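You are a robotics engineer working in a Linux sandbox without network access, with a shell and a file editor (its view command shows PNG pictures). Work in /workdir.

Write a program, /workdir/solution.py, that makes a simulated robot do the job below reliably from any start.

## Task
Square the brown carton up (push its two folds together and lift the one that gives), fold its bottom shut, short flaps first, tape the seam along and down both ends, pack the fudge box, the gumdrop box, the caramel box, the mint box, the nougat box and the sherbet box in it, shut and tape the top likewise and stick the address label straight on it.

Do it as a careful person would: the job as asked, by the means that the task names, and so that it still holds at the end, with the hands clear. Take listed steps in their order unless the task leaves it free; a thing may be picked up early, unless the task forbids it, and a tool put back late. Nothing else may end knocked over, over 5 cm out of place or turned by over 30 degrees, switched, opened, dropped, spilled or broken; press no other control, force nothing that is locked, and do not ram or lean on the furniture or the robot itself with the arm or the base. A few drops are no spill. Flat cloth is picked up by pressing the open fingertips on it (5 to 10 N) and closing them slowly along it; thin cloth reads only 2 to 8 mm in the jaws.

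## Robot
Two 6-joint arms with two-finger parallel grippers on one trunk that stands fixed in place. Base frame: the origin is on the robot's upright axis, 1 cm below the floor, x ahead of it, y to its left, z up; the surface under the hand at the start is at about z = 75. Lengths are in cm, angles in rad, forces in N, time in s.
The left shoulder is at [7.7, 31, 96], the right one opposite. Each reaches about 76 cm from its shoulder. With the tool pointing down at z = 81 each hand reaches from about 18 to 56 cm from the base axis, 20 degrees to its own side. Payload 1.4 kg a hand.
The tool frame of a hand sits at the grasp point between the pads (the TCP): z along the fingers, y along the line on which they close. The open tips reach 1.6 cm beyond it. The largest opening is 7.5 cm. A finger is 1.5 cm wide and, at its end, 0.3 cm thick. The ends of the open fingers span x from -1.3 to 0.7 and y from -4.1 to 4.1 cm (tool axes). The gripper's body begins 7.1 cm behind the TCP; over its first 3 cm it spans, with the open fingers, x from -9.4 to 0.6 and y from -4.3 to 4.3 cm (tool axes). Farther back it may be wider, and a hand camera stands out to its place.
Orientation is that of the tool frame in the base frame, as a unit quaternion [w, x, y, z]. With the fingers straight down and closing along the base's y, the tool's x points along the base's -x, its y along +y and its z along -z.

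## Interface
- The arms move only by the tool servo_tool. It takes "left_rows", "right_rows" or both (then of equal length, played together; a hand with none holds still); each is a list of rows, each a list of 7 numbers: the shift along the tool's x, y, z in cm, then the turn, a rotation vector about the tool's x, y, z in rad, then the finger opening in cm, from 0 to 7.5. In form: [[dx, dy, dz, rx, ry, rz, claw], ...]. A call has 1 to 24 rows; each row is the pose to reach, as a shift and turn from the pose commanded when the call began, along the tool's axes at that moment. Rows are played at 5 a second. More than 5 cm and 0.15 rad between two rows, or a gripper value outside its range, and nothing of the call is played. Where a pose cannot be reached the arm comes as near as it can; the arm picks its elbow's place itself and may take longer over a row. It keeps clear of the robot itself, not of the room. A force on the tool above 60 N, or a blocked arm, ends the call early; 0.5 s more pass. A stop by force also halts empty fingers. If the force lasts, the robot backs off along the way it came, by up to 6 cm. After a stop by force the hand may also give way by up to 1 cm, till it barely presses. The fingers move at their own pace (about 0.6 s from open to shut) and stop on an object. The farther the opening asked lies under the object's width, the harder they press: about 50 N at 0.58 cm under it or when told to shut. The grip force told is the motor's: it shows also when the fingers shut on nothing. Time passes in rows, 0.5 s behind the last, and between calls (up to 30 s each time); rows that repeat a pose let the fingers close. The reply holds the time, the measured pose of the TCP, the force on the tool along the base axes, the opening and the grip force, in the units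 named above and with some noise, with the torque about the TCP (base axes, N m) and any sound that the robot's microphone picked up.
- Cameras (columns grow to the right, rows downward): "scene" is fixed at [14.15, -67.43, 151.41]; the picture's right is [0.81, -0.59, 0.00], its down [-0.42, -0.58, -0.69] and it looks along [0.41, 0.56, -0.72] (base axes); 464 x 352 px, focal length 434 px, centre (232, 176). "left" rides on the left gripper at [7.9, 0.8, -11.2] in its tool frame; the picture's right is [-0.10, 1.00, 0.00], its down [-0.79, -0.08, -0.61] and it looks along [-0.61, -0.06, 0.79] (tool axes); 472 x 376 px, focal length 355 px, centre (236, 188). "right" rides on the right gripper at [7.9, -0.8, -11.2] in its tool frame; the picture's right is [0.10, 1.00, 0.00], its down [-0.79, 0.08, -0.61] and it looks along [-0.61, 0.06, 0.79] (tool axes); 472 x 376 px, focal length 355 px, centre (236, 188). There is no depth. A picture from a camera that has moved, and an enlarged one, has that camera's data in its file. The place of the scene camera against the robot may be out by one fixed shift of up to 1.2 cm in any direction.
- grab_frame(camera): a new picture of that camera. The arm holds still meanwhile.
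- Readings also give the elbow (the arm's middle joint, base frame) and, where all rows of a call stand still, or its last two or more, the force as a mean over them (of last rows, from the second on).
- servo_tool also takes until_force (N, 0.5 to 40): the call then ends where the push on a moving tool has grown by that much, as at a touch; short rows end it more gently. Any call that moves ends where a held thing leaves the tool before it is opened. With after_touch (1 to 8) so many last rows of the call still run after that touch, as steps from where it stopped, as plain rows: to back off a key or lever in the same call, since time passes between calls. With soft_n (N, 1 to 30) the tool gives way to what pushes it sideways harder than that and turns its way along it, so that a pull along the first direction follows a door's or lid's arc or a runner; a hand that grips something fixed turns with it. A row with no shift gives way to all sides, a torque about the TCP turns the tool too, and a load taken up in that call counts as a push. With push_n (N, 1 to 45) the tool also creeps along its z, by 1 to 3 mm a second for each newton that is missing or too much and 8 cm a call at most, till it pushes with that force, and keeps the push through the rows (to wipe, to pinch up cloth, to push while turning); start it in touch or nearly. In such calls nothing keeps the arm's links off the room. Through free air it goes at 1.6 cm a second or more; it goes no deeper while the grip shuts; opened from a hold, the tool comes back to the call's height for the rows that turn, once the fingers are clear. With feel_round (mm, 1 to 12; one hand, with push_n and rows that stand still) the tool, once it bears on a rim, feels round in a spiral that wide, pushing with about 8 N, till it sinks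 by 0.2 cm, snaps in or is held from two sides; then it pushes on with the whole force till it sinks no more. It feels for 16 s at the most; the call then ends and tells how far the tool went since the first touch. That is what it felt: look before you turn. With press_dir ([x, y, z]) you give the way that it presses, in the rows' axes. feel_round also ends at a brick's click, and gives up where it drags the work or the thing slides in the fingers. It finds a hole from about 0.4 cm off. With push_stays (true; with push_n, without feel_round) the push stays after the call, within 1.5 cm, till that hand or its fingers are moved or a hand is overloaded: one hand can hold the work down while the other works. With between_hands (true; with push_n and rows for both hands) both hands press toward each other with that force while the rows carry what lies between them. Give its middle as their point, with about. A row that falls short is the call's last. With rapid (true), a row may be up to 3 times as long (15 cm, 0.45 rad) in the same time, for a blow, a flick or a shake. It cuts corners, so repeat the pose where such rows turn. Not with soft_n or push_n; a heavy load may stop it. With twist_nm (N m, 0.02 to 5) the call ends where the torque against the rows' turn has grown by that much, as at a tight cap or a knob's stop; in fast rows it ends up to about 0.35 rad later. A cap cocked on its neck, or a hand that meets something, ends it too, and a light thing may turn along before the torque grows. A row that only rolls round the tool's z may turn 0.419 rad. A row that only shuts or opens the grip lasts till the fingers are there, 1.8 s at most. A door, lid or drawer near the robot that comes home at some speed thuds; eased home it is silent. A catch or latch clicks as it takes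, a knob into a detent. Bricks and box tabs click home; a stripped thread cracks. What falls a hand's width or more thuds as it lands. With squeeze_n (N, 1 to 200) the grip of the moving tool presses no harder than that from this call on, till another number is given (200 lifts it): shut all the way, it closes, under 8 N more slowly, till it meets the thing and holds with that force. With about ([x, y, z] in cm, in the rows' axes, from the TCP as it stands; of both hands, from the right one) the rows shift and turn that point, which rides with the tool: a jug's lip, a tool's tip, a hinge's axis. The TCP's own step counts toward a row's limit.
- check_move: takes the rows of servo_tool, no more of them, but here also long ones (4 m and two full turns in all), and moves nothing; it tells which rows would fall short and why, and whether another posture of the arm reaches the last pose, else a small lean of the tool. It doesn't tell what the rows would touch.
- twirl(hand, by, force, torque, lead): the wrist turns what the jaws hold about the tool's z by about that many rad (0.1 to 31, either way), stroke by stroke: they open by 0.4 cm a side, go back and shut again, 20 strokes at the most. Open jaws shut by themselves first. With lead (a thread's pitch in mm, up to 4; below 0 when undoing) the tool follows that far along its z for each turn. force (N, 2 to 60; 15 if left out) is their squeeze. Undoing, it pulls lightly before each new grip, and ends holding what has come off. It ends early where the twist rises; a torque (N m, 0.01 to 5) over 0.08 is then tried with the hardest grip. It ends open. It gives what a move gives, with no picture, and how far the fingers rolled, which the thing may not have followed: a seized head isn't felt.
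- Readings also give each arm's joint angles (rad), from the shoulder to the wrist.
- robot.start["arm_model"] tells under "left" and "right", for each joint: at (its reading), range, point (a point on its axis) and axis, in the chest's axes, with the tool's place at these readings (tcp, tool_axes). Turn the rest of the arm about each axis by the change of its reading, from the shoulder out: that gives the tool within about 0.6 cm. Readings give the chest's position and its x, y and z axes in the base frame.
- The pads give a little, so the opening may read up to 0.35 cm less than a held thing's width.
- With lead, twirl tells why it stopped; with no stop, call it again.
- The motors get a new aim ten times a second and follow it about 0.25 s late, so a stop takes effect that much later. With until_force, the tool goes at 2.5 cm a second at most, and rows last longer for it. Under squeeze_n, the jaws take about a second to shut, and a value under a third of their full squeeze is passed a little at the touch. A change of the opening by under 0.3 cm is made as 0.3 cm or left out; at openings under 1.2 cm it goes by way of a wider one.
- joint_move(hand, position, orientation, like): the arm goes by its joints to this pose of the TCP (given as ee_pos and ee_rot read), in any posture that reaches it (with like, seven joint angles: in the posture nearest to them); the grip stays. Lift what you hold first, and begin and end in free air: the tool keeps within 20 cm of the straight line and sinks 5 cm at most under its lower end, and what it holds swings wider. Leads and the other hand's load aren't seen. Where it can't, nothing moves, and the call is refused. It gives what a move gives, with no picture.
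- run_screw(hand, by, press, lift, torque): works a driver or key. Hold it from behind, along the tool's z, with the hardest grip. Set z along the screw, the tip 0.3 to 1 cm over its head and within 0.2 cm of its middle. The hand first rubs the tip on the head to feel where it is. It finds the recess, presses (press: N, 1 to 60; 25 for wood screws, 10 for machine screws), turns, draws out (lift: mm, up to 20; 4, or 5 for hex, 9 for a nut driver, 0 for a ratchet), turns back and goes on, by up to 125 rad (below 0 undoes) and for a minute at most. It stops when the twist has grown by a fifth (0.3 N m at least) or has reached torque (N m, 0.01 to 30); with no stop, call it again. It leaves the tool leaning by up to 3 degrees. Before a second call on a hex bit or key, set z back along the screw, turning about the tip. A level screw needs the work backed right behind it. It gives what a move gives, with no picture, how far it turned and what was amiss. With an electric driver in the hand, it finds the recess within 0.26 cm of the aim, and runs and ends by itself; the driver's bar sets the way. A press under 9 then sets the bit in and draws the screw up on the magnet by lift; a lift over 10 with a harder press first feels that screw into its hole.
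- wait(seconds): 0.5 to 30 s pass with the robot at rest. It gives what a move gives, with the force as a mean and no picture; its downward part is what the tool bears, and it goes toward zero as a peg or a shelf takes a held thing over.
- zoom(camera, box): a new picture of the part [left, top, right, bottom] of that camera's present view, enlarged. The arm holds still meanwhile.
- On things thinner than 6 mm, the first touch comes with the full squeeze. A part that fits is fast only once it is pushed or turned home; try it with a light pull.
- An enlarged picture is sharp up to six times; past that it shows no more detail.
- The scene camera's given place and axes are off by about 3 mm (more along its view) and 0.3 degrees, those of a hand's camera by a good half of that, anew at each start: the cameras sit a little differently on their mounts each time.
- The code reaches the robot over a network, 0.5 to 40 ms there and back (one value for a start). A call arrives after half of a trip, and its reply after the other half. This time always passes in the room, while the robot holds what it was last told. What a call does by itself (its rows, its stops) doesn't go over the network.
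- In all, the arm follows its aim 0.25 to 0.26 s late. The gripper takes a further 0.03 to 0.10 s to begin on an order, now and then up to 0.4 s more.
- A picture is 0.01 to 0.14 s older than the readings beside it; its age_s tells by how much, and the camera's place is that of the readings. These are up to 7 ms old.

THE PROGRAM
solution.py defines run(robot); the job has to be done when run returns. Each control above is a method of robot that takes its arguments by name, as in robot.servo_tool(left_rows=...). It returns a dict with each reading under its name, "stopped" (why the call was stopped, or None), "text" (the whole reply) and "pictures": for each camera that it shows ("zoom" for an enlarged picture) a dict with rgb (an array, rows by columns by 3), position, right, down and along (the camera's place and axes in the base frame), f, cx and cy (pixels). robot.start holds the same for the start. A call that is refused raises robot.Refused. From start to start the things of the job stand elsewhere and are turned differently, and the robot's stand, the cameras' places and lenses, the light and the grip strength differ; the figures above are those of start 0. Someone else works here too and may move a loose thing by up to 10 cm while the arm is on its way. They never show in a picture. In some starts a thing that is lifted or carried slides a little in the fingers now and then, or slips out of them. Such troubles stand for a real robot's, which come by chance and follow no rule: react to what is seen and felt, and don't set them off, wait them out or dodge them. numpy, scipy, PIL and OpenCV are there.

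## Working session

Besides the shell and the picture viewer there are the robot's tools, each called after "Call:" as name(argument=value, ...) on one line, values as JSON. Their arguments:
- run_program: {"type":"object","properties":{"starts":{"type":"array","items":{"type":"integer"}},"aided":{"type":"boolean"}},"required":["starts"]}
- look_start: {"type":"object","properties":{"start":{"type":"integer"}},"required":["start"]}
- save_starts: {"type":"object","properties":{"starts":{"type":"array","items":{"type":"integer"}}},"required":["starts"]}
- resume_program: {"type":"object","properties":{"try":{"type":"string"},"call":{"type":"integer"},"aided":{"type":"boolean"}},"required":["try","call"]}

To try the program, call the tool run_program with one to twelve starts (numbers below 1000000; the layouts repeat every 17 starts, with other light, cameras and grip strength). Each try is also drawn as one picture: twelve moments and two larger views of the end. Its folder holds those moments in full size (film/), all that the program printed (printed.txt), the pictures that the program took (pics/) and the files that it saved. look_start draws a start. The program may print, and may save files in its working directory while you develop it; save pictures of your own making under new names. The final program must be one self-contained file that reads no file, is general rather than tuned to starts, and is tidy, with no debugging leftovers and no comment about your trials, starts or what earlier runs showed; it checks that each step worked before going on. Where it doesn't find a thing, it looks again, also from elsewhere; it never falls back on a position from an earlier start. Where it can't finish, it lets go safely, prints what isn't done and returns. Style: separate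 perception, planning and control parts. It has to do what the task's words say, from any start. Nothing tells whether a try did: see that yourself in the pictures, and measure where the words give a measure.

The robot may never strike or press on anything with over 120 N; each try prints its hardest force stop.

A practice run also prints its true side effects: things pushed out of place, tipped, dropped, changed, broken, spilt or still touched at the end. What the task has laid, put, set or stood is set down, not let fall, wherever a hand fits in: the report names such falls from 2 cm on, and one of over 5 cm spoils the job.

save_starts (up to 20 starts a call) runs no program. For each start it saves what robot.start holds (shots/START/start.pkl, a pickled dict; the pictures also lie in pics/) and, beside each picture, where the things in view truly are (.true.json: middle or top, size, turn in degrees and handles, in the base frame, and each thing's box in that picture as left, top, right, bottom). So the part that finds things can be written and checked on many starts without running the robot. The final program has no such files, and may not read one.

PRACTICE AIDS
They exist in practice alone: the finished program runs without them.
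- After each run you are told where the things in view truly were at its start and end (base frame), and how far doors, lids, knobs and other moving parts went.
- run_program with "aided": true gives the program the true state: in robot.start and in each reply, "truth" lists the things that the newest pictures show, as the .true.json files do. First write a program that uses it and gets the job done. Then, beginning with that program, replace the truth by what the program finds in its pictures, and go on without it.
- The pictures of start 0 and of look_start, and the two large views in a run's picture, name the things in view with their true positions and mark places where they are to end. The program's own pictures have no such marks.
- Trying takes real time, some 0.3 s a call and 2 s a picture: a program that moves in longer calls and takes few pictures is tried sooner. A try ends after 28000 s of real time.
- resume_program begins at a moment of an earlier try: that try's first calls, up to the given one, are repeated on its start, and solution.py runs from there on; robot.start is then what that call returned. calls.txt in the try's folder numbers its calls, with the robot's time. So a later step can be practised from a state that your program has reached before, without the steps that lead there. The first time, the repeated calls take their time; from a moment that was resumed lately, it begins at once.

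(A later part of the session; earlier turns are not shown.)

```bash
cd /workdir && grep -v "let_go\|draw_back\|sync" runs/126_start229/log.txt | tail -80
```

```text
   793 seen [ 0.1  0.  -3.8] gun centre [ 0.5  0.7 -1.3] handle [6.7 0.8 0.6] roller [17.7 -0.3  7.2]  T(42.2,-6.3,-42) t0 c88 bb54 fb53 lb98 rb96
   795 start gun centre [ 0.7  0.4 -0.2] handle [6.7 0.6 0.2] roller [17.9 -0.  -6.1]  T(42.2,-6.3,-42) t0 c88 bb54 fb53 lb98 rb96
   797 . hold_down:5 | l tip -6.0 -0.1 25.3 lag -0.0 0.1 -0.0 F 3 -0 2 g7.5/0
   798 . hold_down:8 | l tip -6.2 -0.0 18.7 lag -5.1 0.2 -5.6 F 1 0 18 g7.5/0
      799 [15.6 -5.7 98. ] [15.2  0.1 -5.8]
      800 [14.6 -5.7 98. ] [14.2  0.  -5.9]
      801 [13.6 -5.7 98.  -5.5] [12.9 -0.2 -5.7]
      802 [13.6 -0.9 98.  -5.5 -1. ] [12.8 -0.  -0.5]
      803 [13.6  1.2 98.  -2.5 -1. ] [10.8 -0.6  1.9]
      804 [10.8  1.2 98.  -0.7 12.5] [ 9.3 -0.4  1.4]
      805 [ 6.4  1.2 98.  -1.3 12.5] [5.9 0.4 1.3]
      806 [ 2.   1.2 98.  -1.3 12.5] [1.5 0.2 1.3]
   807 . lift_off:4 | l tip -5.7 -0.1 19.1 lag -0.4 -0.0 -0.4 F 0 1 -0 g7.5/0
   809 half gun centre [ 0.1  0.3 -0.2] handle [ 6.   0.4 -0.1] roller [1.4 0.2 1.3]  T(42.1,-6.3,-42) t0 c88 bb90 fb90 lb98 rb96
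   812 . hold_down:5 | l tip -2.0 5.5 21.7 lag -0.0 0.0 0.6 F 3 1 2 g0.0/38
   813 . hold_down:8 | l tip -2.3 5.5 18.4 lag -2.5 2.5 -9.0 F 1 1 20 g0.0/38
      814 [-1.4  1.2 85.  -1.  12.5] [-1.8  0.1  1.2]
      815 [-4.9  1.2 72.  -1.  11.5] [-5.3  0.2  1.2]
      816 [-8.3  1.2 59.  -1.  10.5] [-8.6  0.3  1.1]
      817 [-11.7   1.2  46.   -1.    9.5] [-12.2   0.    0.9]
      818 [-14.1   1.2  46. ] [-14.2   0.1   1.2]
      819 [-14.1  -1.9  42. ] [-14.3   0.   -2. ]
      820 [-13.6  -1.9  42.    5.5   0.5] [-13.4  -0.3  -2.1]
      821 [-13.6  -4.9  43.    5.5   1. ] [-13.4   0.1  -4.8]
   [822] heard: snap
      822 [-13.6  -5.9  55.    5.5   0.5] [-13.5   0.4  -5.1]
      823 [-16.6  -5.9  55. ] [-16.7  -0.1  -5.9]
      824 [-17.6   8.   70. ] [-17.7   0.1   8. ]
   825 . lift_off:4 | l tip -2.2 5.5 19.0 lag -0.1 -0.0 -0.6 F 4 2 2 g0.0/38
   827 end gun centre [ 0.1  0.1 -0.2] handle [ 6.2  0.1 -0.4] roller [-17.7   0.    8.1]  T(42.1,-6.4,-42) t0 c88 bb90 fb90 lb98 rb96
   831 . lay_gun:3 | r tip 23.9 -57.6 0.8 lag -0.1 0.1 -0.3 F -1 -0 1 g2.2/50
   833 . lay_gun:6 | r tip 23.4 -57.4 9.5 lag 0.4 0.0 -0.0 F -0 0 -2 g6.0/0
  840 see(42.3,-6.6,-42) c90 N84 R96 F82 L98 | T(42.1,-6.4,-42) t0 c88 bb90 fb90 lb98 rb96
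   tape [nan nan nan 60. 61. 58. 53. 52. 51. 49. 48. 50. 26. 23. 20.]
#7 tape the botto @845 7s
   849 . take_between_tips:11 | l tip -13.0 -4.2 13.7 lag 0.1 0.2 0.3 F -2 0 1 g0.0/37 | r tip 12.8 -4.0 14.0 lag 0.1 0.0 0.0 F 3 0 1 g0.0/36
   850 . roll_over:6 | l tip -12.5 -4.0 14.7 lag 3.7 -0.0 5.5 F -12 -0 0 g0.0/36 | r tip 12.2 -4.0 13.9 lag -3.6 -0.1 1.0 F 10 0 -1 g0.0/37
   853 . roll_over:7 | l tip -10.0 17.5 12.6 lag 1.4 -0.5 1.0 F -8 -0 1 g0.0/37 | r tip 13.3 9.7 12.5 lag -5.6 0.6 0.5 F 8 -5 -0 g0.0/37
   854 . roll_over:9 | l tip -15.4 4.3 11.7 lag 0.0 0.3 0.5 F 1 2 -2 g0.0/37 | r tip 15.3 4.6 12.2 lag 0.0 0.1 0.1 F -4 -5 1 g0.0/36
  861 see(53.8,3.6,-61) c91  | T(53.3,2.8,-61) t0 c88 lb98
   tape [nan nan nan 58. 58. 60. 59. 57. 55. 56. 52. 55. nan nan nan]
  871 see(53.3,3.1,-59) c88 N90 R90 F90 L90 | T(53.3,2.9,-61) t0 c88 bb90 fb90 lb98 rb96
   875 . take_between_tips:11 | l tip -0.1 8.8 15.0 lag 0.1 0.0 0.1 F -0 7 -3 g0.0/33 | r tip -0.0 -9.1 14.8 lag 0.0 0.3 0.4 F -0 -3 -0 g0.0/35
   877 . shift_standing:6 | l tip -0.6 -6.5 14.8 lag 0.4 -3.4 -0.1 F -3 7 -2 g0.0/32 | r tip 5.3 -22.9 15.2 lag 0.3 1.1 1.3 F 2 -3 -1 g0.0/35
   878 . shift_standing:9 | l tip -0.1 8.7 14.7 lag -0.7 -3.2 -0.0 F -3 4 -1 g0.0/33 | r tip 0.0 -8.8 15.2 lag 0.6 1.0 1.3 F -1 -4 -2 g0.0/36
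   879 . shift_standing:10 | l tip 0.2 11.9 15.0 lag 0.0 0.1 0.1 F -1 -2 2 g0.0/33 | r tip 0.0 -11.8 15.2 lag 0.0 -0.0 -0.1 F 1 1 -0 g0.0/35
  886 see(42.7,-6.9,-39) c88 N90 R90 F90 L90 | T(42.6,-7.1,-39) t0 c88 bb90 fb90 lb98 rb96
   890 . take_between_tips:11 | l tip -13.0 -4.1 13.6 lag 0.1 0.1 0.4 F -3 0 1 g0.0/38 | r tip 12.9 -4.0 13.9 lag 0.0 -0.0 0.1 F 6 2 -1 g0.0/37
   891 . roll_over:6 | l tip -12.5 -4.1 14.6 lag 3.6 0.0 5.4 F -11 -0 -1 g0.0/38 | r tip 12.2 -4.1 13.8 lag -4.3 0.0 1.2 F 11 -0 -1 g0.0/37
   894 . roll_over:7 | l tip -9.6 18.0 12.5 lag 1.5 -0.6 1.1 F -8 1 0 g0.0/39 | r tip 13.3 9.2 12.5 lag -6.0 0.7 0.4 F 6 -7 1 g0.0/37
   895 . roll_over:9 | l tip -15.4 4.2 11.8 lag 0.1 0.4 0.4 F 0 5 -1 g0.0/38 | r tip 15.3 4.5 12.2 lag -0.0 0.1 0.0 F -1 -4 0 g0.0/37
  902 see(54.0,3.6,-59) c88  | T(53.4,3.0,-60) t0 c88 lb98
   tape [nan nan nan 55. 57. 60. 59. 57. 57. 55. 51. 54. nan nan nan]
  912 see(53.4,3.2,-59) c87 N90 R90 F90 L90 | T(53.4,3.0,-60) t0 c88 bb90 fb90 lb98 rb96
   916 . take_between_tips:11 | l tip -0.1 8.9 15.0 lag 0.1 -0.1 0.1 F 2 6 -3 g0.0/35 | r tip 0.1 -9.0 14.9 lag -0.1 0.2 0.2 F -1 -3 -1 g0.0/34
   918 . shift_standing:6 | l tip -0.6 -6.6 14.8 lag 0.2 -3.5 -0.1 F -1 7 -3 g0.0/34 | r tip 5.2 -23.0 15.4 lag 0.2 1.1 1.2 F 1 -3 -3 g0.0/34
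   919 . shift_standing:9 | l tip -0.2 8.7 14.8 lag -0.8 -3.3 -0.1 F -2 5 -1 g0.0/34 | r tip 0.1 -8.7 15.4 lag 0.6 0.9 1.2 F 0 -3 -0 g0.0/34
   920 . shift_standing:10 | l tip 0.1 11.9 15.0 lag 0.0 0.0 0.2 F -1 -2 1 g0.0/35 | r tip 0.0 -12.0 15.2 lag 0.0 0.1 -0.0 F 1 1 -1 g0.0/34
  927 see(42.6,-6.8,-39) c88 N90 R90 F90 L90 | T(42.5,-6.9,-39) t0 c88 bb90 fb90 lb98 rb96
   931 . take_between_tips:11 | l tip -13.0 -4.1 13.6 lag 0.1 0.1 0.4 F -3 -0 0 g0.0/35 | r tip 12.9 -4.1 13.7 lag -0.0 0.1 0.3 F 5 1 -0 g0.0/36
   932 . roll_over:6 | l tip -12.5 -4.0 14.5 lag 3.6 -0.1 5.5 F -13 0 0 g0.0/34 | r tip 12.2 -4.2 13.7 lag -4.3 0.1 1.3 F 11 0 -1 g0.0/34
   935 . roll_over:7 | l tip -9.5 18.0 12.5 lag 1.5 -0.6 1.1 F -11 -0 1 g0.0/35 | r tip 13.3 8.9 12.4 lag -6.0 0.9 0.5 F 7 -6 1 g0.0/35
   936 . roll_over:9 | l tip -15.4 4.4 12.1 lag 0.0 0.2 0.1 F 1 -2 0 g0.0/35 | r tip 15.4 4.6 12.1 lag -0.1 0.1 0.1 F -3 -4 0 g0.0/34
  943 see(53.5,3.5,-59) c88  | T(53.0,2.8,-60) t0 c88 lb98
   tape [nan nan nan 61. 58. 59. 58. 56. 56. 55. 52. 58. nan nan nan]
  953 see(53.1,3.1,-59) c88 N90 R90 F90 L90 | T(53.0,2.8,-60) t0 c88 bb90 fb90 lb98 rb96
   957 . take_between_tips:11 | l tip -0.2 8.9 15.1 lag 0.2 -0.1 0.1 F -0 -3 1 g0.0/35 | r tip 0.0 -9.1 14.6 lag -0.0 0.2 0.5 F -0 -3 1 g0.0/34
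   959 . shift_standing:6 | l tip -0.4 -6.4 15.0 lag 0.1 -3.3 -0.3 F -1 6 -2 g0.0/35 | r tip 5.3 -22.9 15.2 lag 0.2 1.3 1.3 F 1 -3 -3 g0.0/35
   960 . shift_standing:9 | l tip -0.2 8.6 15.0 lag -0.9 -3.0 -0.3 F 1 6 -1 g0.0/35 | r tip -0.0 -8.9 15.2 lag 0.7 1.2 1.4 F -1 -7 -0 g0.0/35
   961 . shift_standing:10 | l tip -0.0 12.0 14.9 lag -0.0 0.1 0.2 F -2 -2 2 g0.0/36 | r tip 0.1 -11.8 15.2 lag -0.0 0.1 -0.1 F 1 1 -0 g0.0/35
  968 see(42.6,-7.0,-39) c87 N90 R90 F90 L90 | T(42.5,-7.1,-39) t0 c88 bb90 fb90 lb98 rb96
   972 . take_between_tips:11 | l tip -13.0 -4.1 13.7 lag 0.1 0.1 0.3 F -2 0 0 g0.0/38 | r tip 12.9 -4.1 13.8 lag 0.0 0.1 0.2 F 6 2 -1 g0.0/39
   973 . roll_over:6 | l tip -12.5 -4.0 14.5 lag 3.6 -0.0 5.5 F -13 0 0 g0.0/38 | r tip 12.2 -4.1 13.9 lag -4.3 -0.0 1.1 F 12 -0 0 g0.0/39
   976 . roll_over:7 | l tip -9.6 18.1 12.6 lag 1.5 -0.6 1.0 F -11 -2 2 g0.0/39 | r tip 13.2 9.2 12.4 lag -6.0 0.8 0.5 F 6 -6 1 g0.0/39
   977 . roll_over:9 | l tip -15.4 4.3 11.9 lag 0.0 0.3 0.3 F 2 2 -0 g0.0/39 | r tip 15.5 4.6 12.2 lag -0.2 0.0 -0.0 F -2 -4 -0 g0.0/39
  984 see(53.6,3.5,-59) c87  | T(53.0,2.8,-60) t0 c88 lb98
   tape [nan nan nan 59. 57. 59. 59. 58. 57. 55. 53. 59. nan nan nan]
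  994 see(53.1,3.1,-59) c88 N90 R90 F90 L90 | T(53.0,2.8,-60) t0 c88 bb90 fb90 lb98 rb96
FAILED lay the carton on its side 994 Trouble('it did not work in several tries') until:2478 < lay_on_side:3029 < run:3720
   995 end T(53.0,2.8,-60) t0 c88 bb90 fb90 lb98 rb96
```

```bash
cd /workdir && grep -v "let_go\|draw_back\|sync" runs/126_start232/log.txt | tail -60; wc -l src/*.py
```

```text
   1059 . take_flap:6 | l tip 0.0 7.9 19.1 lag -0.7 0.1 -2.6 F -2 -1 6 g4.5/0
   1061 . crease:6 | l tip -0.1 5.3 18.6 lag -1.3 -2.4 -8.3 F -12 12 26 g0.8/60
   1063 . crease:8 | l tip -0.1 5.5 19.3 lag -0.5 -1.6 -4.8 F -5 3 5 g0.5/60
   1065 . unpinch:3 | l tip -0.5 1.2 17.7 lag -0.2 -0.2 -0.5 F 1 -0 -2 g4.5/0
  1070 see(41.3,-7.7,-35) c90 N-10 R97 F5 L90 | T(41.1,-7.7,-35) t0 c89 bt-7 ft5 lt94 rt58
Trying again: a move was cut short (stopped in row 15 (left hand): the held thing left the tool; the commanded pose is now the measured one)
  1079 see(41.3,-7.6,-35) c90 N-12 R97 F8 L90 | T(41.1,-7.7,-35) t0 c89 bt-7 ft5 lt94 rt58
   1082 . take_flap:6 | l tip -0.0 7.5 19.0 lag -0.6 0.2 -2.5 F -2 -0 6 g4.5/0
   1084 . crease:6 | l tip -0.1 5.1 18.5 lag -1.3 -2.3 -8.3 F -9 10 24 g0.9/61
   1086 . crease:8 | l tip -0.0 5.4 19.3 lag -0.6 -1.6 -4.8 F -5 1 5 g0.6/60
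   1088 . unpinch:3 | l tip -0.4 0.8 17.6 lag -0.3 0.2 -0.5 F 3 -0 -3 g4.5/0
  1094 see(41.4,-6.5,-40) c90 N-12 R97 F6 L90 | T(41.2,-6.7,-39) t0 c89 bt-7 ft5 lt94 rt58
   1097 . take_flap:6 | l tip -0.1 7.8 19.1 lag -0.5 0.1 -2.6 F -2 -0 6 g4.5/1
   1099 . crease:6 | l tip -0.1 5.1 18.6 lag -1.3 -2.3 -8.3 F -7 11 24 g0.8/60
   1101 . crease:8 | l tip -0.1 5.4 19.3 lag -0.5 -1.6 -4.8 F -2 4 7 g0.5/60
   1103 . unpinch:3 | l tip -0.7 1.2 17.5 lag -0.0 -0.2 -0.3 F 1 -0 -4 g4.5/0
  1108 see(41.2,-7.9,-35) c90 N-6 R97 F4 L90 | T(41.2,-7.9,-35) t0 c89 bt-7 ft5 lt93 rt58
   1111 . take_flap:6 | l tip -7.9 8.2 17.1 lag 0.0 0.0 0.2 F -1 0 2 g4.5/0
   1113 . crease:6 | l tip -7.0 2.6 18.0 lag -1.4 -0.3 -6.8 F -10 6 15 g2.1/60
   1115 . crease:8 | l tip -6.4 2.6 19.1 lag -1.3 0.7 -4.2 F -2 -2 5 g1.2/60
   1117 . unpinch:3 | l tip -8.0 1.6 17.1 lag 0.2 -0.5 0.1 F 1 1 -2 g4.5/0
  1122 see(42.7,-9.5,-32) c90 N-9 R97 F4 L90 | T(42.6,-9.6,-30) t0 c88 bt-7 ft5 lt93 rt58
Trying again: it did not work in several tries
  1131 see(42.8,-9.6,-30) c90 N-11 R97 F8 L90 | T(42.6,-9.6,-30) t0 c88 bt-7 ft5 lt93 rt58
   1134 . take_flap:6 | l tip -0.1 7.4 19.0 lag -0.6 0.3 -2.5 F -2 -1 6 g4.5/0
   1136 . crease:6 | l tip 0.3 2.8 18.5 lag -1.6 0.0 -8.3 F -9 8 24 g0.9/61
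   1138 . crease:8 | l tip 0.3 3.3 19.1 lag -0.9 0.5 -4.7 F -5 0 8 g0.6/60
   1140 . unpinch:3 | l tip -0.4 1.1 18.0 lag -0.2 -0.2 -0.9 F 1 -1 -2 g4.5/0
  1146 see(40.2,-8.6,-43) c90 N-10 R97 F7 L90 | T(40.1,-8.8,-44) t0 c88 bt-7 ft5 lt93 rt58
   1149 . take_flap:6 | l tip -0.0 7.8 19.1 lag -0.6 0.0 -2.6 F -2 -0 6 g4.5/0
   1151 . crease:6 | l tip 0.1 3.8 18.5 lag -1.5 -1.0 -8.3 F -10 8 25 g0.8/60
   1153 . crease:8 | l tip 0.1 4.2 19.2 lag -0.7 -0.4 -4.7 F -1 1 6 g0.5/59
   1155 . unpinch:3 | l tip -0.6 1.5 17.8 lag -0.1 -0.5 -0.7 F 2 -0 -2 g4.5/0
  1160 see(40.9,-8.3,-39) c90 N-10 R97 F3 L90 | T(40.8,-8.4,-40) t0 c88 bt-7 ft4 lt93 rt58
   1163 . take_flap:6 | l tip -0.0 8.2 19.1 lag -0.6 0.0 -2.5 F -2 -1 6 g4.5/0
   1165 . crease:6 | l tip -0.2 4.7 18.5 lag -1.2 -1.8 -8.2 F -11 11 25 g0.9/60
   1167 . crease:8 | l tip -0.1 5.0 19.2 lag -0.5 -1.1 -4.7 F -5 0 7 g0.5/60
   1169 . unpinch:3 | l tip -0.7 1.2 17.8 lag -0.0 -0.1 -0.5 F 1 -1 -3 g4.5/0
  1174 see(41.3,-7.7,-37) c90 N-10 R97 F4 L90 | T(41.2,-7.7,-37) t0 c88 bt-7 ft4 lt93 rt58
Trying again: it did not work in several tries
  1183 see(41.3,-7.6,-37) c90 N-10 R97 F6 L90 | T(41.2,-7.7,-37) t0 c88 bt-7 ft4 lt93 rt58
   1186 . take_flap:6 | l tip -0.1 7.7 19.0 lag -0.6 0.2 -2.5 F -2 0 7 g4.5/0
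   1188 . crease:6 | l tip -0.1 4.9 18.5 lag -1.3 -2.0 -8.2 F -8 10 23 g0.9/60
   1190 . crease:8 | l tip -0.1 5.1 19.2 lag -0.6 -1.3 -4.7 F -4 1 7 g0.5/60
   1192 . unpinch:3 | l tip -0.5 1.0 17.5 lag -0.3 -0.1 -0.4 F 2 -0 -2 g4.5/0
  1198 see(42.1,-7.4,-38) c90 N-10 R97 F6 L90 | T(42.0,-7.5,-39) t0 c88 bt-7 ft4 lt93 rt58
   1201 . take_flap:6 | l tip 0.0 7.7 19.1 lag -0.7 0.2 -2.6 F -2 -1 6 g4.5/0
   1203 . crease:6 | l tip -0.1 4.9 18.5 lag -1.3 -2.1 -8.3 F -12 12 26 g0.9/60
   1205 . crease:8 | l tip -0.1 5.1 19.2 lag -0.6 -1.3 -4.7 F -4 2 6 g0.5/60
   1207 . unpinch:3 | l tip -0.6 1.2 17.6 lag -0.1 -0.2 -0.5 F -1 1 -3 g4.5/0
  1212 see(41.2,-7.8,-35) c90 N-8 R97 F4 L90 | T(41.2,-7.8,-36) t0 c88 bt-7 ft4 lt93 rt58
   1215 . take_flap:6 | l tip -0.0 8.1 19.1 lag -0.7 0.1 -2.6 F -2 -0 6 g4.5/0
   1217 . crease:6 | l tip -0.1 5.1 18.5 lag -1.4 -2.3 -8.2 F -12 10 26 g0.9/60
   1219 . crease:8 | l tip -0.0 5.3 19.2 lag -0.6 -1.5 -4.7 F -0 1 7 g0.5/60
   1221 . unpinch:3 | l tip -0.6 1.4 17.6 lag -0.2 -0.4 -0.4 F -0 0 -2 g4.5/0
  1226 see(41.6,-7.6,-35) c90 N-6 R97 F5 L90 | T(41.6,-7.6,-36) t0 c88 bt-7 ft4 lt93 rt58
Trying again: it did not work in several tries
  1235 see(41.6,-7.4,-36) c90 N-11 R97 F7 L90 | T(41.6,-7.6,-36) t0 c88 bt-7 ft4 lt93 rt58
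FAILED fold the long top flaps 1235 Trouble('it did not work in several tries') until:2478 < shape:2806 < attempt:3202 < attempt:2799 < until:2471
   1236 end T(41.6,-7.6,-36) t0 c88 bt-7 ft4 lt93 rt58
   163 src/a_geometry.py
   146 src/b_arm.py
   270 src/c_things.py
   234 src/d_vision.py
   100 src/d_w_calib.py
   251 src/e_find.py
   176 src/f_planning.py
   582 src/g_plans.py
   233 src/h_control.py
   280 src/i_eyes.py
  1130 src/j_job.py
   169 src/z_dev.py
  3734 total
```

```bash
cd /workdir && ./show roll_over && ./show lay_on_side && ./show plan_roll && ./show take_between_tips && ./show shift_standing
```

```text
# j_job.py
    def roll_over(self):
        """A quarter turn between two fingertips."""
        with contextlib.suppress(Trouble):
            self.set_on_spot(self.spot)
        goal = plan_rolling_spot(self.place, self.spot)
        paths, aims = self.take_between_tips(plan_roll, goal, 11)
        self.hands.move(**{hand: aims[hand][0] for hand in HANDS}, step=0.7)
        self.hands.move(**{hand: aims[hand][1:] for hand in HANDS}, step=0.7)
        self.place.carton = replace(goal, corner=self.place.carton.corner)
        self.hands.move(**{hand: paths[hand][-2:] for hand in HANDS}, step=0.7)
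# j_job.py
    def lay_on_side(self):
        standing = self.place.carton
        self.until(lambda: self.place.carton.lying, self.roll_over, lambda: self.eyes.look_at_rolled_carton(standing), tries=4)
# g_plans.py
def plan_roll(arm, hand, carton, goal, room, squeeze):
    """Poses of the fingertip on this hand's end wall; the first and last are clear of it.

    The carton is tilted onto its far edge, drawn back, and laid over that edge at the goal. The left
    fingertip grips and turns with it until it is past its balance; the right one is a smooth pivot.
    """
    first, last = carton.frame @ shift(y=carton.width / 2 + CARD), goal.frame @ shift(y=-carton.top / 2)
    most, quality = (60, tip_grip) if hand == 'left' else (0, tip_glide)
    frames, rooms = [], []
    for tilt, part, out in [(0, 0, 3), (0, 0, 0.6), (10, 0, 0.6), *((tilt, 1, 0.6) for tilt in (10, 28, 44, 60, 75, 90)), (90, 1, 3)]:
        lift = np.interp(tilt, (10, 28, 44, 60, 90), (0, 0.7, 0.1, 0.1, -0.6))
        motion = blend(first, last, part) @ shift(z=lift) @ rot_x(-tilt) @ inverse(first)
        frames.append(motion @ carton.frame @ shift(SIDE[hand] * (carton.end + out), -4, 14) @ rot_x(max(0, tilt - most)))
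        rooms.append(room.plus(Block(motion @ block.frame, block.half) for block in carton.blocks()))
    return plan_touch(arm, frames, rooms, -SIDE[hand] * squeeze * X, quality)
# j_job.py
    def take_between_tips(self, plan, goal, squeeze):
        """Set both fingertips on the carton; gives each hand's planned poses from there on, and the aims that squeeze at them."""
        hands, carton = self.hands, self.place.carton
        paths = {hand: plan(hands.arm[hand], hand, carton, goal, self.room(carton), squeeze) for hand in HANDS}
        ways = unit(apply(paths['right'], FINGERTIP) - apply(paths['left'], FINGERTIP))
        aims = {hand: [hands.pressing(hand, tool, -squeeze * SIDE[hand] * way) for tool, way in zip(paths[hand], ways)][1:-1]
                for hand in HANDS}
        hands.grip(left=0, right=0)
        self.give_way('left', paths['right'][:1])
        for hand in ('right', 'left'):
            hands.travel(hand, paths[hand][0], self.room())
        hands.move(**{hand: paths[hand][1] for hand in HANDS}, step=0.7)
        return {hand: paths[hand][1:] for hand in HANDS}, aims
# j_job.py
    def shift_standing(self, plan, goal, squeeze):
        """Between two fingertips, which at the end make up for what they have lagged."""
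        hands, carton = self.hands, self.place.carton
        paths, aims = self.take_between_tips(plan, goal, squeeze)
        targets = {hand: goal.point(apply(inverse(carton.frame), hands.fingertip(hand))[0], -SIDE[hand] * (goal.width / 2 + CARD), 0)
                   for hand in HANDS}
        hands.move(**aims, step=0.7)
        lags = {hand: pose((targets[hand] - hands.fingertip(hand)) * [1, 1, 0]) for hand in HANDS}
        self.place.carton = carton.moved_to(goal.frame)
        hands.move(**{hand: lags[hand] @ aims[hand][-1] for hand in HANDS}, step=0.7)
        hands.move(**{hand: lags[hand] @ paths[hand][-2:] for hand in HANDS}, step=0.7)
```

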